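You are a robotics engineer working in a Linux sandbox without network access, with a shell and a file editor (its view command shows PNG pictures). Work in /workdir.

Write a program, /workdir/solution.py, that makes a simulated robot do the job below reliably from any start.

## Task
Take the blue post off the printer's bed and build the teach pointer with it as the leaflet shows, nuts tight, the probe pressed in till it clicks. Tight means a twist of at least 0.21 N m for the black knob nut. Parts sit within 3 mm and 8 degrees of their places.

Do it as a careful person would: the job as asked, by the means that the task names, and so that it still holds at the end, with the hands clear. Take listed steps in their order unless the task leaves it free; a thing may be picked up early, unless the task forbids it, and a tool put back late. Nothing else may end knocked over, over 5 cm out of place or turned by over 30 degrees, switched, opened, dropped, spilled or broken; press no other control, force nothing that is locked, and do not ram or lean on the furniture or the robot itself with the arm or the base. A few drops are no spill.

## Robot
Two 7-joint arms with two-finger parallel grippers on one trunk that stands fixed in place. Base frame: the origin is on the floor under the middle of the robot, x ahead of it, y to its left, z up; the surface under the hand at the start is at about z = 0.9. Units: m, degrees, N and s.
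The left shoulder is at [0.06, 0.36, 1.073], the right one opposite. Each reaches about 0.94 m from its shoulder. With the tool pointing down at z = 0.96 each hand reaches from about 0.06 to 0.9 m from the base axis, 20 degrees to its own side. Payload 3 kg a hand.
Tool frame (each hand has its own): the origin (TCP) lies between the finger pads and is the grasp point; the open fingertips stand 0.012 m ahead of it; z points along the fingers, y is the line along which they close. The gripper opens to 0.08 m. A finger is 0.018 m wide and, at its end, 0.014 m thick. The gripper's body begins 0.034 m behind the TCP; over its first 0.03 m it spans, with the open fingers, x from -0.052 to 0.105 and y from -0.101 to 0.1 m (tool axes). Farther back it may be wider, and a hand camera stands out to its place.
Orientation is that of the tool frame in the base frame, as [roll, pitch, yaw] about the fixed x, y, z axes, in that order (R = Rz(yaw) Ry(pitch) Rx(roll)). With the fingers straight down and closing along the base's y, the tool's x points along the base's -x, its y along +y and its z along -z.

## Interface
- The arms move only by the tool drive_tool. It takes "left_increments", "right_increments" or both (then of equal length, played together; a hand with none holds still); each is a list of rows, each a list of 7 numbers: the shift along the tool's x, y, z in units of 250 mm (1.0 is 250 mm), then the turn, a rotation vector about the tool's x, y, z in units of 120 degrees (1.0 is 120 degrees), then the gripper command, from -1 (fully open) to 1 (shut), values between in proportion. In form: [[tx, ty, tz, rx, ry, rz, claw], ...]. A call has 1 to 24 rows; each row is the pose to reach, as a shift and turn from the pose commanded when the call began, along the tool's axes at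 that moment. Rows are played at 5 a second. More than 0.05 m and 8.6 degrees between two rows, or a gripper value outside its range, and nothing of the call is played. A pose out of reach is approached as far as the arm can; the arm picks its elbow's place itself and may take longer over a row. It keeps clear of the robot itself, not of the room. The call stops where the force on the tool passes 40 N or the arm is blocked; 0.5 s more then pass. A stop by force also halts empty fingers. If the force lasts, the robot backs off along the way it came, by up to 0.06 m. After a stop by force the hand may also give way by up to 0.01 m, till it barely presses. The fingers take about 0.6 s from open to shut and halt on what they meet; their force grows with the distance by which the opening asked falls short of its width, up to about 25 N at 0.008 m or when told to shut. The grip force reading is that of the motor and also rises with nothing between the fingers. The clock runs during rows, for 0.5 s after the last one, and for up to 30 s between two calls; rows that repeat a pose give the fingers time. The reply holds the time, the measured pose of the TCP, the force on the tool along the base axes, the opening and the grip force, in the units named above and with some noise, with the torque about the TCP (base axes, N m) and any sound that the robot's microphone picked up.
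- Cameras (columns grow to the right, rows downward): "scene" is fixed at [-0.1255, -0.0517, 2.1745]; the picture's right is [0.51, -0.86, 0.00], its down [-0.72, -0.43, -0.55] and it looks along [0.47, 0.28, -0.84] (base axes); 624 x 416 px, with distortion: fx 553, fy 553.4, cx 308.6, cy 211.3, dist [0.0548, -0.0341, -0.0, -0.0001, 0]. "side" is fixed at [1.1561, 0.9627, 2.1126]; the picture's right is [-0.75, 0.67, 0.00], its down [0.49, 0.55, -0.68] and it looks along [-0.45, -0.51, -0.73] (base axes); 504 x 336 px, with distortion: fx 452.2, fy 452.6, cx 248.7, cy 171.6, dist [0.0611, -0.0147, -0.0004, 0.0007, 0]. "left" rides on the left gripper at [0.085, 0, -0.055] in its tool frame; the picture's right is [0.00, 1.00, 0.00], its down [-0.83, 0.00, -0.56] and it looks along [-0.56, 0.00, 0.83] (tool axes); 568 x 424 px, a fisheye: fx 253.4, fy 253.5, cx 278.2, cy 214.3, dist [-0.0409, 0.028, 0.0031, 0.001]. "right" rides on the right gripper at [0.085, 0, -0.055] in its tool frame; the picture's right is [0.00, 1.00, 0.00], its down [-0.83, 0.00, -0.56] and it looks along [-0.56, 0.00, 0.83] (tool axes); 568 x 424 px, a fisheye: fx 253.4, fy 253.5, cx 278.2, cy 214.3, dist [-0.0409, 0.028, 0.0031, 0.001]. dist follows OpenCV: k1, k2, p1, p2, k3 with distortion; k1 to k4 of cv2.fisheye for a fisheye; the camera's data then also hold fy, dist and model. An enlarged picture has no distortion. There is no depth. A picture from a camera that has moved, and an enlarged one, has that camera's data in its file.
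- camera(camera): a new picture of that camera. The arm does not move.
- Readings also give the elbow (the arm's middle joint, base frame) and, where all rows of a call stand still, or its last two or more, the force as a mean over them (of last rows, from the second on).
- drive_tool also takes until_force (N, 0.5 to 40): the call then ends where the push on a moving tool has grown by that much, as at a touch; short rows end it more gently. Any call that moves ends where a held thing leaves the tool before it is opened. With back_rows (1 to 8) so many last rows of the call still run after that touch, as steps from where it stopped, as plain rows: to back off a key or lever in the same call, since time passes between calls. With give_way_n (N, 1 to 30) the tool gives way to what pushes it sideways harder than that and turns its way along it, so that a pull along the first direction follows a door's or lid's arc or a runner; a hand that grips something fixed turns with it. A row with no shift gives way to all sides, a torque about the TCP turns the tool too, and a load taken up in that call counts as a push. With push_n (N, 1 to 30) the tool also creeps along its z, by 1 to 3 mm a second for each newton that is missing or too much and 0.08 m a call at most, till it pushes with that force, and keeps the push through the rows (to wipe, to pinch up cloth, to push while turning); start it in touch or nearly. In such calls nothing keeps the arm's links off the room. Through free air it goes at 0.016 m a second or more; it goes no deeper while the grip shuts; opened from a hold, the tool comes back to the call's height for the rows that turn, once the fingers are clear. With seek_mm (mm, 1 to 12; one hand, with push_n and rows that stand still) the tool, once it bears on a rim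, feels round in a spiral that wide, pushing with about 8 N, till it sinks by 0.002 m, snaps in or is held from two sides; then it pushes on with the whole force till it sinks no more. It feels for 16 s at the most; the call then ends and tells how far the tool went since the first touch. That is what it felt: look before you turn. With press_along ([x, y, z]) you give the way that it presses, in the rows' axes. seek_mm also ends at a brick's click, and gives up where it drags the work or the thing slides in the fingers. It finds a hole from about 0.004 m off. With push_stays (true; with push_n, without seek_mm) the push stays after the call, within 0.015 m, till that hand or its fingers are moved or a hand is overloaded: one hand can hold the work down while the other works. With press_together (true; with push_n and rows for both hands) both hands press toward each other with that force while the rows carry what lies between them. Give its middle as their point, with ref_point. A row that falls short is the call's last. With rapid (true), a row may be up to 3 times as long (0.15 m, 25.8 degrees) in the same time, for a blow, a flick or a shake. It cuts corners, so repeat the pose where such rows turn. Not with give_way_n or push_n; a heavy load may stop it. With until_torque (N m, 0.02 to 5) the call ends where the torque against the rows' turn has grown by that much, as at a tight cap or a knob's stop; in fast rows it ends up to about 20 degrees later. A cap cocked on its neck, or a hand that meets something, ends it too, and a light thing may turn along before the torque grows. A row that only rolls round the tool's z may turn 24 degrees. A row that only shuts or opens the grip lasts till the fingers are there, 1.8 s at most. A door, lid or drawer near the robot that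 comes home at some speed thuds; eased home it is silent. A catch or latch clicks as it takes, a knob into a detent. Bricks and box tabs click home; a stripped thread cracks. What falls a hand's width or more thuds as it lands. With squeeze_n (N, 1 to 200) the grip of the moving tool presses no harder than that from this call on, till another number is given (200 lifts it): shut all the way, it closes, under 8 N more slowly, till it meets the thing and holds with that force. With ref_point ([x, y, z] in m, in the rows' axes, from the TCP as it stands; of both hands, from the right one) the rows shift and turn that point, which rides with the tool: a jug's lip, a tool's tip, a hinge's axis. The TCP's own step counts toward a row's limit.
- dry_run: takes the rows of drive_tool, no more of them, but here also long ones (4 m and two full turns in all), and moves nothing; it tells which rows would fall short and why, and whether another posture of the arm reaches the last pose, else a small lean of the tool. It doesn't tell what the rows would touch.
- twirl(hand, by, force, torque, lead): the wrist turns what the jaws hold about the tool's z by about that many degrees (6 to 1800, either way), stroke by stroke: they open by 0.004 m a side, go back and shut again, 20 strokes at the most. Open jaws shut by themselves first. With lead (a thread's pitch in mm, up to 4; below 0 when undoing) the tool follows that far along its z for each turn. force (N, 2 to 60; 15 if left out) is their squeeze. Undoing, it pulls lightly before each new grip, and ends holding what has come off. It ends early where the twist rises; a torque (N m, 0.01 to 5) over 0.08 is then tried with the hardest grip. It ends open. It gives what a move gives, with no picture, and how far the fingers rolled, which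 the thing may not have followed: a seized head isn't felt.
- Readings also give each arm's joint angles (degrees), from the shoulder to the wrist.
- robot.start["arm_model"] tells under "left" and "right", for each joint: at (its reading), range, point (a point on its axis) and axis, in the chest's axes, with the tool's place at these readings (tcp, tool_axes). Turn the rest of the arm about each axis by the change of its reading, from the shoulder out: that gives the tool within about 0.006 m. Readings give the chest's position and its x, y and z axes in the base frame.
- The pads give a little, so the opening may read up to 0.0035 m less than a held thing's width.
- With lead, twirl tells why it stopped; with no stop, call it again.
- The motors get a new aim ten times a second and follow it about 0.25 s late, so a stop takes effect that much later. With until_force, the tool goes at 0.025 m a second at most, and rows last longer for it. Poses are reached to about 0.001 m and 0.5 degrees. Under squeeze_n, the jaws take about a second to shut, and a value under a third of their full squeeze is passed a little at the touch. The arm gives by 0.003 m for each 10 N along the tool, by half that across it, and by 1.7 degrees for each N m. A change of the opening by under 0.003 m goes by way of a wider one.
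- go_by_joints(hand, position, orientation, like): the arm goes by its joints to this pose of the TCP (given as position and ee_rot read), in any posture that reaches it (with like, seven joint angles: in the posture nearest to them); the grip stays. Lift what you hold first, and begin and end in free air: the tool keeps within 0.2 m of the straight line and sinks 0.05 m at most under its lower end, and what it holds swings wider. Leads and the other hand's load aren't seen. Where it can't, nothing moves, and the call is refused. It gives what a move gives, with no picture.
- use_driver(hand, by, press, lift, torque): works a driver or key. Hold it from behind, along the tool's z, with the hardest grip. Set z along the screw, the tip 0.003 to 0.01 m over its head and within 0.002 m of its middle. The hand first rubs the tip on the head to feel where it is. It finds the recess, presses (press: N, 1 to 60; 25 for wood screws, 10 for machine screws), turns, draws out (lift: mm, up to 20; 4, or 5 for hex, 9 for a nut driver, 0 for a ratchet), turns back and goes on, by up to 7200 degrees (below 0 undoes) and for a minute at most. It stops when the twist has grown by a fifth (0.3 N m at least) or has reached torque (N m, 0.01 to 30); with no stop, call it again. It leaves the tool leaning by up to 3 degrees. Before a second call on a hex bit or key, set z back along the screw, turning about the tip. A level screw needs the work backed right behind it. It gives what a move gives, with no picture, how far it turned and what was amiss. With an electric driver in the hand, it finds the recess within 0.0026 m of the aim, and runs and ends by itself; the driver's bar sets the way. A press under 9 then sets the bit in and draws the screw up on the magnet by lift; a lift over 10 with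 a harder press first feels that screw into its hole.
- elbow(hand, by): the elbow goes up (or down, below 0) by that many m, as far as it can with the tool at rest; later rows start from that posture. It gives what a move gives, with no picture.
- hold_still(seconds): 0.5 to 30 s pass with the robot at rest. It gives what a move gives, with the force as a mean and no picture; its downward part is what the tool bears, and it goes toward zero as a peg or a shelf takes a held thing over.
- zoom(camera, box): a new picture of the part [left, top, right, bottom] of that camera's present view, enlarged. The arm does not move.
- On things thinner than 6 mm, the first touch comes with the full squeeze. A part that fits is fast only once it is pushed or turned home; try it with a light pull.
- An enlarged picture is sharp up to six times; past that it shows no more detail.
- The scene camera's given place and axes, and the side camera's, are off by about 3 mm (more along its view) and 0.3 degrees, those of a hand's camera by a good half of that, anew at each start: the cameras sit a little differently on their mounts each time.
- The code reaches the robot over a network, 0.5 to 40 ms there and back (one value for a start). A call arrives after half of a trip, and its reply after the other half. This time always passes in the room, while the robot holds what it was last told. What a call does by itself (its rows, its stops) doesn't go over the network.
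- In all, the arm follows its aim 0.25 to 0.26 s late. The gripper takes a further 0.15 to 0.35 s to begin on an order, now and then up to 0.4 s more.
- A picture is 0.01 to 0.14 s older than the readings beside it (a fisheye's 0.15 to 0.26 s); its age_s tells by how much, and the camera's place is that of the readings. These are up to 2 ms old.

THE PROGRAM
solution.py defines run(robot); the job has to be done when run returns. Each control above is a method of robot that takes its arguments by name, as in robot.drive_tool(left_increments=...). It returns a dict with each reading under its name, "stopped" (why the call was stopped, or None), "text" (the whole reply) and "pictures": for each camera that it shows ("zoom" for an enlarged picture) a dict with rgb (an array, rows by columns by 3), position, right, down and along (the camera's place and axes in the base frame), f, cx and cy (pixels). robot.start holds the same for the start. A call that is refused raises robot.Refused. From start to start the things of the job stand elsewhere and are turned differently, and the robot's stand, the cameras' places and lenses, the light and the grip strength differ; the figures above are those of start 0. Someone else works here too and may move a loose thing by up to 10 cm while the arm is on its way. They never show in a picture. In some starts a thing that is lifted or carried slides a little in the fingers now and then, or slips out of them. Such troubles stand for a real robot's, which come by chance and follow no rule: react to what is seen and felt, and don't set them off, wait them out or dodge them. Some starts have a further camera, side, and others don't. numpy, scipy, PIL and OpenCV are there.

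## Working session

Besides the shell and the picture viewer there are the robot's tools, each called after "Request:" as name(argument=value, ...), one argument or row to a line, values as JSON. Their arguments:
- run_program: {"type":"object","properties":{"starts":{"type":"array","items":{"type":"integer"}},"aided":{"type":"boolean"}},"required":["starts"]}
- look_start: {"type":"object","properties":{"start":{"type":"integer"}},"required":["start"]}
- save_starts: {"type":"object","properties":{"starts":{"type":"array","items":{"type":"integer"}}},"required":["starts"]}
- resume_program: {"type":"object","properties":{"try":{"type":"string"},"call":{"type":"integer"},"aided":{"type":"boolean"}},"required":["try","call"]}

Start 0 reads:
clock: 0.0
left_position: [0.5432, 0.3285, 1.2916]
left_ee_rot: [-180.0, 0.0, 180.0]
left_wrist_force: [-0.2, -0.6, -0.9]
left_torque: [0.0, 0.01, -0.01]
left_gripper_width: 0.0798
left_grasp_force: 0.0
left_joint angles: [3.5, -11.8, 0.2, 99.2, 0.0, 92.5, 3.7]
left_elbow: [0.0763, 0.3597, 1.3989]
right_position: [0.54, -0.0749, 1.2452]
right_ee_rot: [180.0, 0.0, -180.0]
right_wrist_force: [-0.4, 0.0, -0.6]
right_torque: [-0.02, 0.01, -0.04]
right_gripper_width: 0.0801
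right_grasp_force: 0.1
right_joint angles: [25.5, 0.1, 5.3, 92.8, 0.0, 87.2, 30.8]
right_elbow: [0.1342, -0.318, 1.3901]
chest position: [0.0001, -0.0001, 1.0731]
chest axes: [[1.0, -0.0002, 0.0], [0.0002, 1.0, 0.0], [0.0, 0.0, 1.0]]
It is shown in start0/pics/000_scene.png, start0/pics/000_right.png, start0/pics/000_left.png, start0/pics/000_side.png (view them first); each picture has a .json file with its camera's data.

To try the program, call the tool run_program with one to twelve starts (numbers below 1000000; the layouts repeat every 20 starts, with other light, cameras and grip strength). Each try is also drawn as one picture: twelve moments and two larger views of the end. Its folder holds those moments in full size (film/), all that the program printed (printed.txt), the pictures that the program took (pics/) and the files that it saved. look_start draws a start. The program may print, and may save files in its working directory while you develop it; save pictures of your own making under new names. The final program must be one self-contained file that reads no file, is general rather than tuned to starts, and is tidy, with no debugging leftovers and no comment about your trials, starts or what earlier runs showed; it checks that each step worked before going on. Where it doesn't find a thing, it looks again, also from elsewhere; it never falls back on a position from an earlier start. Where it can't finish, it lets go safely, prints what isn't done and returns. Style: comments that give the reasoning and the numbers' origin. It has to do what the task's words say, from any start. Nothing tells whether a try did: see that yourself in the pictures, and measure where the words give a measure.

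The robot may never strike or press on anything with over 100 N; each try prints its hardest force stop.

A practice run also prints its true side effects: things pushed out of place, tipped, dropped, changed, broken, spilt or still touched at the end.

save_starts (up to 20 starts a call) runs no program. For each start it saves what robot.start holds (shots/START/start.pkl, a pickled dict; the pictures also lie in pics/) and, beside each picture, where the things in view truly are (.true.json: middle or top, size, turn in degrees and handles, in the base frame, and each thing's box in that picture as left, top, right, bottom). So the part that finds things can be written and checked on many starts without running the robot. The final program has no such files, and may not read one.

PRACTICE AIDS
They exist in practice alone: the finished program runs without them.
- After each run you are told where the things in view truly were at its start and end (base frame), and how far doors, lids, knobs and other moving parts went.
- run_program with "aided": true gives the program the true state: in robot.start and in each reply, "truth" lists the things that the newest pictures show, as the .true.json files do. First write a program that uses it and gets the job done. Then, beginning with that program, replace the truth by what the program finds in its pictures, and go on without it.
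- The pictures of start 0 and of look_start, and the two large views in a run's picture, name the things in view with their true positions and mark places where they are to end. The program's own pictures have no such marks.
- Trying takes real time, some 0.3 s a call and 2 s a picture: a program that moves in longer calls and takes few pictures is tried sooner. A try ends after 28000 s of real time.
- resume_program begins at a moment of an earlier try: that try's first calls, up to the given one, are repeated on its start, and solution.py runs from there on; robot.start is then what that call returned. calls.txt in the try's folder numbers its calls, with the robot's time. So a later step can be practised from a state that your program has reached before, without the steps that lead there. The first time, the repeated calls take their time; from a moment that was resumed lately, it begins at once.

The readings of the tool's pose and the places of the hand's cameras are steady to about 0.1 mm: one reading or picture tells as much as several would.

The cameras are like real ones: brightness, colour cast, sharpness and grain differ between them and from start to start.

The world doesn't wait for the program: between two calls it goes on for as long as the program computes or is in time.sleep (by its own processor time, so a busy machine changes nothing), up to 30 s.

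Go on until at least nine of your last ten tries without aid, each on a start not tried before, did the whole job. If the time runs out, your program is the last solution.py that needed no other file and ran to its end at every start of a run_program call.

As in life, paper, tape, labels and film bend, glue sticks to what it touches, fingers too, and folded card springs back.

```bash
cd /workdir; ls -laR . | head -50; cat start0/pics/*.json; nproc; free -g; python3 -c "import cv2, scipy, numpy; print(cv2.__version__, scipy.__version__, numpy.__version__)"
```

```text
.:
total 16
drwxr-xr-x  4 agent agent 4096 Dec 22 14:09 .
drwxr-xr-x 22 root  root  4096 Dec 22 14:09 ..
drwxr-xr-x  2 agent agent 4096 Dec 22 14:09 pics
drwxr-xr-x  3 agent agent 4096 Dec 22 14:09 start0

./pics:
total 8
drwxr-xr-x 2 agent agent 4096 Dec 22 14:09 .
drwxr-xr-x 4 agent agent 4096 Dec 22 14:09 ..

./start0:
total 12
drwxr-xr-x 3 agent agent 4096 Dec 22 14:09 .
drwxr-xr-x 4 agent agent 4096 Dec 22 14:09 ..
drwxr-xr-x 2 agent agent 4096 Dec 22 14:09 pics

./start0/pics:
total 1320
drwxr-xr-x 2 agent agent   4096 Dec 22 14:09 .
drwxr-xr-x 3 agent agent   4096 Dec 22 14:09 ..
-rw-r--r-- 1 agent agent    270 Jan  1  1970 000_left.json
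-rw-r--r-- 1 agent agent 341278 Jan  1  1970 000_left.png
-rw-r--r-- 1 agent agent    268 Jan  1  1970 000_right.json
-rw-r--r-- 1 agent agent 326673 Jan  1  1970 000_right.png
-rw-r--r-- 1 agent agent    275 Jan  1  1970 000_scene.json
-rw-r--r-- 1 agent agent 387000 Jan  1  1970 000_scene.png
-rw-r--r-- 1 agent agent    276 Jan  1  1970 000_side.json
-rw-r--r-- 1 agent agent 265108 Jan  1  1970 000_side.png
{"position": [0.4582, 0.3296, 1.3456], "right": [0.0015, 1.0, 0.0007], "down": [0.8269, -0.0017, 0.5624], "along": [0.5624, -0.0002, -0.8269], "f": 253.4, "cx": 278.2, "cy": 214.3, "fy": 253.5, "dist": [-0.0409, 0.028, 0.0031, 0.001], "model": "fisheye", "age_s": 0.239}{"position": [0.4549, -0.074, 1.2991], "right": [0.0017, 1.0, 0.0005], "down": [0.8271, -0.0016, 0.562], "along": [0.562, -0.0005, -0.8271], "f": 253.4, "cx": 278.2, "cy": 214.3, "fy": 253.5, "dist": [-0.0409, 0.028, 0.0031, 0.001], "model": "fisheye", "age_s": 0.234}{"position": [-0.1255, -0.0517, 2.1745], "right": [0.5126, -0.8586, 0.0], "down": [-0.7188, -0.4291, -0.547], "along": [0.4697, 0.2804, -0.8371], "f": 553.0, "cx": 308.6, "cy": 211.3, "fy": 553.4, "dist": [0.0548, -0.0341, -0.0, -0.0001, 0], "model": "radial", "age_s": 0.03}{"position": [1.1561, 0.9627, 2.1126], "right": [-0.7464, 0.6655, 0.0], "down": [0.4879, 0.5472, -0.6801], "along": [-0.4526, -0.5076, -0.7331], "f": 452.2, "cx": 248.7, "cy": 171.6, "fy": 452.6, "dist": [0.0611, -0.0147, -0.0004, 0.0007, 0], "model": "radial", "age_s": 0.03}2
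               total        used        free      shared  buff/cache   available
Mem:               3           0           3           0           0           3
Swap:              0           0           0
4.12.0 1.16.1 2.3.5
```

View /workdir/start0/pics/000_scene.png

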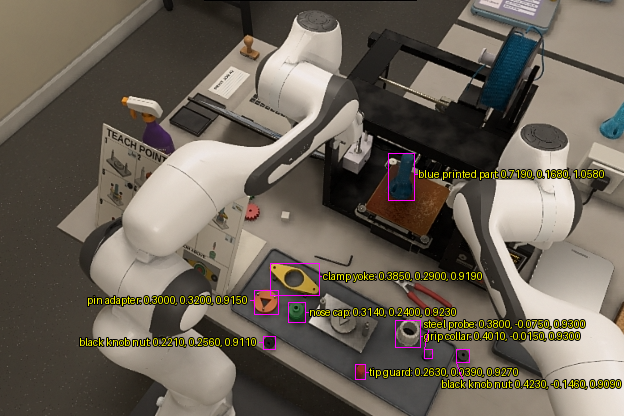

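View /workdir/start0/pics/000_right.png

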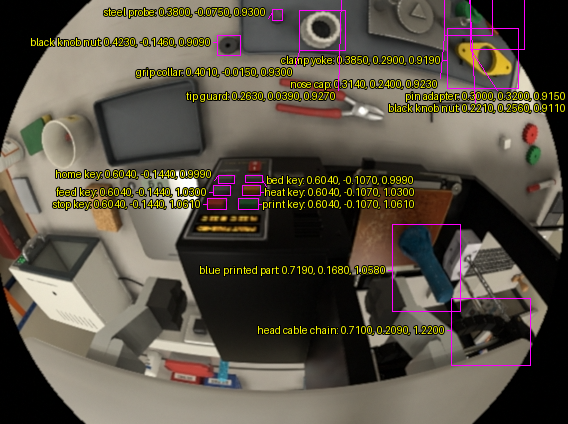

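View /workdir/start0/pics/000_left.png

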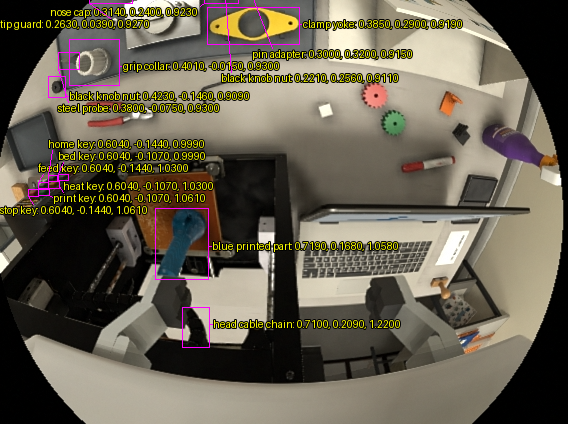

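View /workdir/start0/pics/000_side.png

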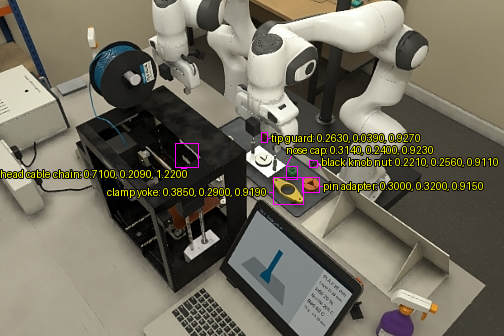

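Request:
save_starts(
  starts=[0,1,2,3,4,5,6,7,8,9,10,11,12,13,14,15,16,17,18,19],
)

```text
shots/0: start.pkl, pics/000_scene.true.json, pics/000_right.true.json, pics/000_left.true.json, pics/000_side.true.json
shots/1: start.pkl, pics/000_scene.true.json, pics/000_right.true.json, pics/000_left.true.json, pics/000_side.true.json
shots/2: start.pkl, pics/000_scene.true.json, pics/000_right.true.json, pics/000_left.true.json, pics/000_side.true.json
shots/3: start.pkl, pics/000_scene.true.json, pics/000_right.true.json, pics/000_left.true.json, pics/000_side.true.json
shots/4: start.pkl, pics/000_scene.true.json, pics/000_right.true.json, pics/000_left.true.json, pics/000_side.true.json
shots/5: start.pkl, pics/000_scene.true.json, pics/000_right.true.json, pics/000_left.true.json, pics/000_side.true.json
shots/6: start.pkl, pics/000_scene.true.json, pics/000_right.true.json, pics/000_left.true.json, pics/000_side.true.json
shots/7: start.pkl, pics/000_scene.true.json, pics/000_right.true.json, pics/000_left.true.json, pics/000_side.true.json
shots/8: start.pkl, pics/000_scene.true.json, pics/000_right.true.json, pics/000_left.true.json, pics/000_side.true.json
shots/9: start.pkl, pics/000_scene.true.json, pics/000_right.true.json, pics/000_left.true.json, pics/000_side.true.json
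shots/10: start.pkl, pics/000_scene.true.json, pics/000_right.true.json, pics/000_left.true.json, pics/000_side.true.json
shots/11: start.pkl, pics/000_scene.true.json, pics/000_right.true.json, pics/000_left.true.json, pics/000_side.true.json
shots/12: start.pkl, pics/000_scene.true.json, pics/000_right.true.json, pics/000_left.true.json, pics/000_side.true.json
shots/13: start.pkl, pics/000_scene.true.json, pics/000_right.true.json, pics/000_left.true.json, pics/000_side.true.json
shots/14: start.pkl, pics/000_scene.true.json, pics/000_right.true.json, pics/000_left.true.json, pics/000_side.true.json
shots/15: start.pkl, pics/000_scene.true.json, pics/000_right.true.json, pics/000_left.true.json, pics/000_side.true.json
shots/16: start.pkl, pics/000_scene.true.json, pics/000_right.true.json, pics/000_left.true.json, pics/000_side.true.json
shots/17: start.pkl, pics/000_scene.true.json, pics/000_right.true.json, pics/000_left.true.json, pics/000_side.true.json
shots/18: start.pkl, pics/000_scene.true.json, pics/000_right.true.json, pics/000_left.true.json, pics/000_side.true.json
shots/19: start.pkl, pics/000_scene.true.json, pics/000_right.true.json, pics/000_left.true.json, pics/000_side.true.json
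```

```bash
cd /workdir; ls -R shots/0; for f in shots/0/pics/*.true.json; do echo $f; cat $f; echo; done; python3 -c "
import pickle
d=pickle.load(open('shots/0/start.pkl','rb'))
for k,v in d.items():
    if k=='pictures':
        for c,p in v.items(): print(c,{a:(b if a!='rgb' else b.shape) for a,b in p.items()})
    else: print(k,repr(v))
"
```

```text
shots/0:
pics
start.pkl

shots/0/pics:
000_left.json
000_left.png
000_left.true.json
000_right.json
000_right.png
000_right.true.json
000_scene.json
000_scene.png
000_scene.true.json
000_side.json
000_side.png
000_side.true.json
shots/0/pics/000_left.true.json
{"time_s": 0.0, "things": [{"name": "blue printed part", "centre": [0.719, 0.168, 1.058], "size": [0.063, 0.063, 0.138], "yaw": 127.0, "tilt": 0, "foot_top_z": [0.989, 1.127], "box": [155, 208, 208, 279]}, {"name": "pin adapter", "centre": [0.3, 0.32, 0.915], "size": [0.058, 0.058, 0.022], "yaw": -70.0, "tilt": 0, "foot_top_z": [0.904, 0.926], "box": [252, -38, 292, -4]}, {"name": "clamp yoke", "centre": [0.385, 0.29, 0.919], "size": [0.139, 0.057, 0.01], "yaw": -90.0, "tilt": 0, "foot_top_z": [0.914, 0.924], "box": [207, 7, 299, 44]}, {"name": "grip collar", "centre": [0.401, -0.015, 0.93], "size": [0.054, 0.053, 0.052], "yaw": -117.0, "tilt": 0, "foot_top_z": [0.904, 0.956], "box": [69, 39, 119, 85]}, {"name": "nose cap", "centre": [0.314, 0.24, 0.923], "size": [0.041, 0.04, 0.039], "yaw": 18.0, "tilt": 0, "foot_top_z": [0.904, 0.943], "box": [204, -28, 238, 3]}, {"name": "tip guard", "centre": [0.263, 0.039, 0.927], "size": [0.02, 0.02, 0.046], "yaw": 73.0, "tilt": 0, "foot_top_z": [0.904, 0.95], "box": [89, -33, 132, 3]}, {"name": "black knob nut", "centre": [0.423, -0.146, 0.909], "size": [0.028, 0.027, 0.019], "yaw": -101.0, "tilt": 0, "foot_top_z": [0.9,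 0.919], "box": [48, 76, 65, 97]}, {"name": "black knob nut", "centre": [0.221, 0.256, 0.911], "size": [0.028, 0.027, 0.019], "yaw": 71.0, "tilt": 49, "foot_top_z": [0.89, 0.932], "box": [221, -68, 242, -53]}, {"name": "steel probe", "centre": [0.38, -0.075, 0.93], "size": [0.013, 0.013, 0.052], "yaw": -90.0, "tilt": 0, "foot_top_z": [0.904, 0.956], "box": [58, 52, 79, 69]}, {"name": "print key", "centre": [0.604, -0.107, 1.061], "handles": [[0.6, -0.107, 1.061]], "moves": "slides", "axis": [1.0, 0.0, 0.0], "now": -0.0, "shut_open": [0.0, 0.003], "box": [38, 188, 49, 195]}, {"name": "stop key", "centre": [0.604, -0.144, 1.061], "handles": [[0.6, -0.144, 1.061]], "moves": "slides", "axis": [1.0, 0.0, 0.0], "now": -0.0, "shut_open": [0.0, 0.003], "box": [28, 189, 38, 196]}, {"name": "head cable chain", "centre": [0.71, 0.209, 1.22], "moves": "slides", "axis": [0.0, 1.0, 0.0], "now": 0.0, "shut_open": [0.0, 0.055], "box": [182, 307, 209, 347]}, {"name": "heat key", "centre": [0.604, -0.107, 1.03], "handles": [[0.6, -0.107, 1.03]], "moves": "slides", "axis": [1.0, 0.0, 0.0], "now": -0.0, "shut_open": [0.0, 0.003], "box": [48, 181, 59, 188]}, {"name": "feed key", "centre": [0.604, -0.144, 1.03], "handles": [[0.6, -0.144, 1.03]], "moves": "slides", "axis": [1.0, 0.0, 0.0], "now": -0.0, "shut_open": [0.0, 0.003], "box": [38, 182, 48, 189]}, {"name": "bed key", "centre": [0.604, -0.107, 0.999], "handles": [[0.6, -0.107, 0.999]], "moves": "slides", "axis": [1.0, 0.0, 0.0], "now": -0.0, "shut_open": [0.0, 0.003], "box": [58, 174, 68, 180]}, {"name": "home key", "centre": [0.604, -0.144, 0.999], "handles": [[0.6, -0.144, 0.999]], "moves": "slides", "axis": [1.0, 0.0, 0.0], "now": -0.0, "shut_open": [0.0, 0.003], "box": [48, 175, 57, 181]}]}
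shots/0/pics/000_right.true.json
{"time_s": 0.0, "things": [{"name": "blue printed part", "centre": [0.719, 0.168, 1.058], "size": [0.063, 0.063, 0.138], "yaw": 127.0, "tilt": 0, "foot_top_z": [0.989, 1.127], "box": [392, 224, 460, 311]}, {"name": "pin adapter", "centre": [0.3, 0.32, 0.915], "size": [0.058, 0.058, 0.022], "yaw": -70.0, "tilt": 0, "foot_top_z": [0.904, 0.926], "box": [470, -11, 524, 49]}, {"name": "clamp yoke", "centre": [0.385, 0.29, 0.919], "size": [0.139, 0.057, 0.01], "yaw": -90.0, "tilt": 0, "foot_top_z": [0.914, 0.924], "box": [447, 28, 518, 88]}, {"name": "grip collar", "centre": [0.401, -0.015, 0.93], "size": [0.054, 0.053, 0.052], "yaw": -117.0, "tilt": 0, "foot_top_z": [0.904, 0.956], "box": [299, 10, 345, 50]}, {"name": "nose cap", "centre": [0.314, 0.24, 0.923], "size": [0.041, 0.04, 0.039], "yaw": 18.0, "tilt": 0, "foot_top_z": [0.904, 0.943], "box": [444, -11, 492, 35]}, {"name": "tip guard", "centre": [0.263, 0.039, 0.927], "size": [0.02, 0.02, 0.046], "yaw": 73.0, "tilt": 0, "foot_top_z": [0.904, 0.95], "box": [342, -67, 379, -35]}, {"name": "black knob nut", "centre": [0.423, -0.146, 0.909], "size": [0.028, 0.027, 0.019], "yaw": -101.0, "tilt": 0, "foot_top_z": [0.9, 0.919], "box": [217, 35, 240, 55]}, {"name": "black knob nut", "centre": [0.221, 0.256, 0.911], "size": [0.028, 0.027, 0.019], "yaw": 71.0, "tilt": 49, "foot_top_z": [0.89, 0.932], "box": [468, -35, 482, -24]}, {"name": "steel probe", "centre": [0.38, -0.075, 0.93], "size": [0.013, 0.013, 0.052], "yaw": -90.0, "tilt": 0, "foot_top_z": [0.904, 0.956], "box": [272, 9, 282, 20]}, {"name": "print key", "centre": [0.604, -0.107, 1.061], "handles": [[0.6, -0.107, 1.061]], "moves": "slides", "axis": [1.0, 0.0, 0.0], "now": -0.0, "shut_open": [0.0, 0.003], "box": [238, 198, 258, 209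]}, {"name": "stop key", "centre": [0.604, -0.144, 1.061], "handles": [[0.6, -0.144, 1.061]], "moves": "slides", "axis": [1.0, 0.0, 0.0], "now": -0.0, "shut_open": [0.0, 0.003], "box": [207, 198, 226, 209]}, {"name": "head cable chain", "centre": [0.71, 0.209, 1.22], "moves": "slides", "axis": [0.0, 1.0, 0.0], "now": 0.0, "shut_open": [0.0, 0.055], "box": [451, 298, 530, 365]}, {"name": "heat key", "centre": [0.604, -0.107, 1.03], "handles": [[0.6, -0.107, 1.03]], "moves": "slides", "axis": [1.0, 0.0, 0.0], "now": -0.0, "shut_open": [0.0, 0.003], "box": [242, 185, 260, 195]}, {"name": "feed key", "centre": [0.604, -0.144, 1.03], "handles": [[0.6, -0.144, 1.03]], "moves": "slides", "axis": [1.0, 0.0, 0.0], "now": -0.0, "shut_open": [0.0, 0.003], "box": [213, 185, 230, 195]}, {"name": "bed key", "centre": [0.604, -0.107, 0.999], "handles": [[0.6, -0.107, 0.999]], "moves": "slides", "axis": [1.0, 0.0, 0.0], "now": -0.0, "shut_open": [0.0, 0.003], "box": [245, 175, 262, 182]}, {"name": "home key", "centre": [0.604, -0.144, 0.999], "handles": [[0.6, -0.144, 0.999]], "moves": "slides", "axis": [1.0, 0.0, 0.0], "now": -0.0, "shut_open": [0.0, 0.003], "box": [218, 175, 234, 183]}]}
shots/0/pics/000_scene.true.json
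{"time_s": 0.0, "things": [{"name": "blue printed part", "centre": [0.719, 0.168, 1.058], "size": [0.063, 0.063, 0.138], "yaw": 127.0, "tilt": 0, "foot_top_z": [0.989, 1.127], "box": [388, 153, 414, 200]}, {"name": "pin adapter", "centre": [0.3, 0.32, 0.915], "size": [0.058, 0.058, 0.022], "yaw": -70.0, "tilt": 0, "foot_top_z": [0.904, 0.926], "box": [254, 290, 278, 314]}, {"name": "clamp yoke", "centre": [0.385, 0.29, 0.919], "size": [0.139, 0.057, 0.01], "yaw": -90.0, "tilt": 0, "foot_top_z": [0.914, 0.924], "box": [270, 263, 319, 295]}, {"name": "grip collar", "centre": [0.401, -0.015, 0.93], "size": [0.054, 0.053, 0.052], "yaw": -117.0, "tilt": 0, "foot_top_z": [0.904, 0.956], "box": [395, 320, 420, 347]}, {"name": "nose cap", "centre": [0.314, 0.24, 0.923], "size": [0.041, 0.04, 0.039], "yaw": 18.0, "tilt": 0, "foot_top_z": [0.904, 0.943], "box": [288, 302, 305, 322]}, {"name": "tip guard", "centre": [0.263, 0.039, 0.927], "size": [0.02, 0.02, 0.046], "yaw": 73.0, "tilt": 0, "foot_top_z": [0.904, 0.95], "box": [355, 364, 365, 379]}, {"name": "black knob nut", "centre": [0.423, -0.146, 0.909], "size": [0.028, 0.027, 0.019], "yaw": -101.0, "tilt": 0, "foot_top_z": [0.9, 0.919], "box": [456, 349, 469, 362]}, {"name": "black knob nut", "centre": [0.221, 0.256, 0.911], "size": [0.028, 0.027, 0.019], "yaw": 71.0, "tilt": 49, "foot_top_z": [0.89, 0.932], "box": [263, 336, 275, 349]}, {"name": "steel probe", "centre": [0.38, -0.075, 0.93], "size": [0.013, 0.013, 0.052], "yaw": -90.0, "tilt": 0, "foot_top_z": [0.904, 0.956], "box": [424, 349, 432, 358]}, {"name": "print key", "centre": [0.604, -0.107, 1.061], "handles": [[0.6, -0.107, 1.061]], "moves": "slides", "axis": [1.0, 0.0, 0.0], "now": -0.0, "shut_open": [0.0, 0.003]}, {"name": "stop key", "centre": [0.604, -0.144, 1.061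], "handles": [[0.6, -0.144, 1.061]], "moves": "slides", "axis": [1.0, 0.0, 0.0], "now": -0.0, "shut_open": [0.0, 0.003]}, {"name": "head cable chain", "centre": [0.71, 0.209, 1.22], "moves": "slides", "axis": [0.0, 1.0, 0.0], "now": 0.0, "shut_open": [0.0, 0.055]}, {"name": "heat key", "centre": [0.604, -0.107, 1.03], "handles": [[0.6, -0.107, 1.03]], "moves": "slides", "axis": [1.0, 0.0, 0.0], "now": -0.0, "shut_open": [0.0, 0.003]}, {"name": "feed key", "centre": [0.604, -0.144, 1.03], "handles": [[0.6, -0.144, 1.03]], "moves": "slides", "axis": [1.0, 0.0, 0.0], "now": -0.0, "shut_open": [0.0, 0.003]}, {"name": "bed key", "centre": [0.604, -0.107, 0.999], "handles": [[0.6, -0.107, 0.999]], "moves": "slides", "axis": [1.0, 0.0, 0.0], "now": -0.0, "shut_open": [0.0, 0.003]}, {"name": "home key", "centre": [0.604, -0.144, 0.999], "handles": [[0.6, -0.144, 0.999]], "moves": "slides", "axis": [1.0, 0.0, 0.0], "now": -0.0, "shut_open": [0.0, 0.003]}]}
shots/0/pics/000_side.true.json
{"time_s": 0.0, "things": [{"name": "blue printed part", "centre": [0.719, 0.168, 1.058], "size": [0.063, 0.063, 0.138], "yaw": 127.0, "tilt": 0, "foot_top_z": [0.989, 1.127]}, {"name": "pin adapter", "centre": [0.3, 0.32, 0.915], "size": [0.058, 0.058, 0.022], "yaw": -70.0, "tilt": 0, "foot_top_z": [0.904, 0.926], "box": [302, 177, 319, 192]}, {"name": "clamp yoke", "centre": [0.385, 0.29, 0.919], "size": [0.139, 0.057, 0.01], "yaw": -90.0, "tilt": 0, "foot_top_z": [0.914, 0.924], "box": [273, 177, 303, 204]}, {"name": "grip collar", "centre": [0.401, -0.015, 0.93], "size": [0.054, 0.053, 0.052], "yaw": -117.0, "tilt": 0, "foot_top_z": [0.904, 0.956]}, {"name": "nose cap", "centre": [0.314, 0.24, 0.923], "size": [0.041, 0.04, 0.039], "yaw": 18.0, "tilt": 0, "foot_top_z": [0.904, 0.943], "box":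 [286, 166, 297, 179]}, {"name": "tip guard", "centre": [0.263, 0.039, 0.927], "size": [0.02, 0.02, 0.046], "yaw": 73.0, "tilt": 0, "foot_top_z": [0.904, 0.95], "box": [261, 132, 267, 142]}, {"name": "black knob nut", "centre": [0.423, -0.146, 0.909], "size": [0.028, 0.027, 0.019], "yaw": -101.0, "tilt": 0, "foot_top_z": [0.9, 0.919]}, {"name": "black knob nut", "centre": [0.221, 0.256, 0.911], "size": [0.028, 0.027, 0.019], "yaw": 71.0, "tilt": 49, "foot_top_z": [0.89, 0.932], "box": [309, 160, 317, 167]}, {"name": "steel probe", "centre": [0.38, -0.075, 0.93], "size": [0.013, 0.013, 0.052], "yaw": -90.0, "tilt": 0, "foot_top_z": [0.904, 0.956]}, {"name": "print key", "centre": [0.604, -0.107, 1.061], "handles": [[0.6, -0.107, 1.061]], "moves": "slides", "axis": [1.0, 0.0, 0.0], "now": -0.0, "shut_open": [0.0, 0.003]}, {"name": "stop key", "centre": [0.604, -0.144, 1.061], "handles": [[0.6, -0.144, 1.061]], "moves": "slides", "axis": [1.0, 0.0, 0.0], "now": -0.0, "shut_open": [0.0, 0.003]}, {"name": "head cable chain", "centre": [0.71, 0.209, 1.22], "moves": "slides", "axis": [0.0, 1.0, 0.0], "now": 0.0, "shut_open": [0.0, 0.055], "box": [175, 143, 198, 167]}, {"name": "heat key", "centre": [0.604, -0.107, 1.03], "handles": [[0.6, -0.107, 1.03]], "moves": "slides", "axis": [1.0, 0.0, 0.0], "now": -0.0, "shut_open": [0.0, 0.003]}, {"name": "feed key", "centre": [0.604, -0.144, 1.03], "handles": [[0.6, -0.144, 1.03]], "moves": "slides", "axis": [1.0, 0.0, 0.0], "now": -0.0, "shut_open": [0.0, 0.003]}, {"name": "bed key", "centre": [0.604, -0.107, 0.999], "handles": [[0.6, -0.107, 0.999]], "moves": "slides", "axis": [1.0, 0.0, 0.0], "now": -0.0, "shut_open": [0.0, 0.003]}, {"name": "home key", "centre": [0.604, -0.144, 0.999], "handles": [[0.6, -0.144, 0.999]], "moves": "slides",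 "axis": [1.0, 0.0, 0.0], "now": -0.0, "shut_open": [0.0, 0.003]}]}
stopped None
text 'clock: 0.0\nleft_position: [0.5432, 0.3285, 1.2916]\nleft_ee_rot: [-180.0, 0.0, 180.0]\nleft_wrist_force: [-0.2, -0.6, -0.9]\nleft_torque: [0.0, 0.01, -0.01]\nleft_gripper_width: 0.0798\nleft_grasp_force: 0.0\nleft_joint angles: [3.5, -11.8, 0.2, 99.2, 0.0, 92.5, 3.7]\nleft_elbow: [0.0763, 0.3597, 1.3989]\nright_position: [0.54, -0.0749, 1.2452]\nright_ee_rot: [180.0, 0.0, -180.0]\nright_wrist_force: [-0.4, 0.0, -0.6]\nright_torque: [-0.02, 0.01, -0.04]\nright_gripper_width: 0.0801\nright_grasp_force: 0.1\nright_joint angles: [25.5, 0.1, 5.3, 92.8, 0.0, 87.2, 30.8]\nright_elbow: [0.1342, -0.318, 1.3901]\nchest position: [0.0001, -0.0001, 1.0731]\nchest axes: [[1.0, -0.0002, 0.0], [0.0002, 1.0, 0.0], [0.0, 0.0, 1.0]]'
clock 0.0
left_position [0.5432, 0.3285, 1.2916]
left_ee_rot [-180.0, 0.0, 180.0]
left_wrist_force [-0.2, -0.6, -0.9]
left_torque [0.0, 0.01, -0.01]
left_gripper_width 0.0798
left_grasp_force 0.0
left_joint angles [3.5, -11.8, 0.2, 99.2, 0.0, 92.5, 3.7]
left_elbow [0.0763, 0.3597, 1.3989]
right_position [0.54, -0.0749, 1.2452]
right_ee_rot [180.0, 0.0, -180.0]
right_wrist_force [-0.4, 0.0, -0.6]
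right_torque [-0.02, 0.01, -0.04]
right_gripper_width 0.0801
right_grasp_force 0.1
right_joint angles [25.5, 0.1, 5.3, 92.8, 0.0, 87.2, 30.8]
right_elbow [0.1342, -0.318, 1.3901]
chest position [0.0001, -0.0001, 1.0731]
chest axes [[1.0, -0.0002, 0.0], [0.0002, 1.0, 0.0], [0.0, 0.0, 1.0]]
scene {'position': array([-0.1255, -0.0517,  2.1745]), 'right': array([ 0.5126, -0.8586,  0.    ]), 'down': array([-0.7188, -0.4291, -0.547 ]), 'along': array([ 0.4697,  0.2804, -0.8371]), 'f': 553.0, 'cx': 308.6, 'cy': 211.3, 'fy': 553.4, 'dist': array([ 0.0548, -0.0341, -0.    , -0.0001,  0.    ]), 'model': 'radial', 'age_s': 0.03, 'rgb': (416, 624, 3)}
right {'position': array([ 0.4549, -0.074 ,  1.2991]), 'right': array([1.7e-03, 1.0e+00, 5.0e-04]), 'down': array([ 0.8271, -0.0016,  0.562 ]), 'along': array([ 5.620e-01, -5.000e-04, -8.271e-01]), 'f': 253.4, 'cx': 278.2, 'cy': 214.3, 'fy': 253.5, 'dist': array([-0.0409,  0.028 ,  0.0031,  0.001 ]), 'model': 'fisheye', 'age_s': 0.234, 'rgb': (424, 568, 3)}
left {'position': array([0.4582, 0.3296, 1.3456]), 'right': array([1.5e-03, 1.0e+00, 7.0e-04]), 'down': array([ 0.8269, -0.0017,  0.5624]), 'along': array([ 5.624e-01, -2.000e-04, -8.269e-01]), 'f': 253.4, 'cx': 278.2, 'cy': 214.3, 'fy': 253.5, 'dist': array([-0.0409,  0.028 ,  0.0031,  0.001 ]), 'model': 'fisheye', 'age_s': 0.239, 'rgb': (424, 568, 3)}
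side {'position': array([1.1561, 0.9627, 2.1126]), 'right': array([-0.7464,  0.6655,  0.    ]), 'down': array([ 0.4879,  0.5472, -0.6801]), 'along': array([-0.4526, -0.5076, -0.7331]), 'f': 452.2, 'cx': 248.7, 'cy': 171.6, 'fy': 452.6, 'dist': array([ 0.0611, -0.0147, -0.0004,  0.0007,  0.    ]), 'model': 'radial', 'age_s': 0.03, 'rgb': (336, 504, 3)}
arm_model {'left': {'at': [3.48, -11.77, 0.21, 99.23, 0.04, 92.54, 3.67], 'range': [[-164.0, 164.0], [-99.0, 99.0], [-164.0, 164.0], [6.0, 174.0], [-164.0, 164.0], [-33.0, 179.0], [-209.0, 119.0]], 'point': [[0.06, 0.36, 0.0], [0.06, 0.36, 0.0], [-0.0043, 0.3639, 0.3094], [0.0762, 0.3587, 0.3262], [0.4554, 0.3343, 0.4256], [0.4554, 0.3343, 0.4256], [0.5433, 0.3286, 0.3186]], 'axis': [[0.0, 0.0, -1.0], [0.0607, 0.9982, 0.0], [0.2036, -0.0124, -0.979], [0.0642, 0.9979, 0.0007], [-0.997, 0.0641, -0.0443], [0.0642, 0.9979, 0.0], [-0.0001, 0.0, 1.0]], 'slides': [False, False, False, False, False, False, False], 'tcp': [0.5433, 0.3286, 0.2186], 'tool_axes': [[-1.0, 0.0002, -0.0001], [0.0002, 1.0, 0.0], [0.0001, 0.0, -1.0]]}, 'right': {'at': [25.5, 0.05, 5.25, 92.79, -0.01, 87.16, 30.76], 'range': [[-164.0, 164.0], [-99.0, 99.0], [-164.0, 164.0], [6.0, 174.0], [-164.0, 164.0], [-33.0, 179.0], [-209.0, 119.0]], 'point': [[0.06, -0.36, 0.0], [0.06, -0.36, 0.0], [0.0603, -0.3599, 0.316], [0.1312, -0.3177, 0.3159], [0.4643, -0.1195, 0.3793], [0.4643, -0.1195, 0.3793], [0.5399, -0.0745, 0.2722]], 'axis': [[0.0, 0.0, 1.0], [-0.4305, 0.9026, 0.0], [0.0008, 0.0004, 1.0], [-0.5113, 0.8594, 0.0001], [0.8584, 0.5106, -0.0497], [-0.5113, 0.8594, -0.0001], [-0.0001, -0.0001, -1.0]], 'slides': [False, False, False, False, False, False, False], 'tcp': [0.5399, -0.0746, 0.1722], 'tool_axes': [[-1.0, 0.0002, 0.0001], [0.0002, 1.0, -0.0001], [-0.0001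, -0.0001, -1.0]]}}
```

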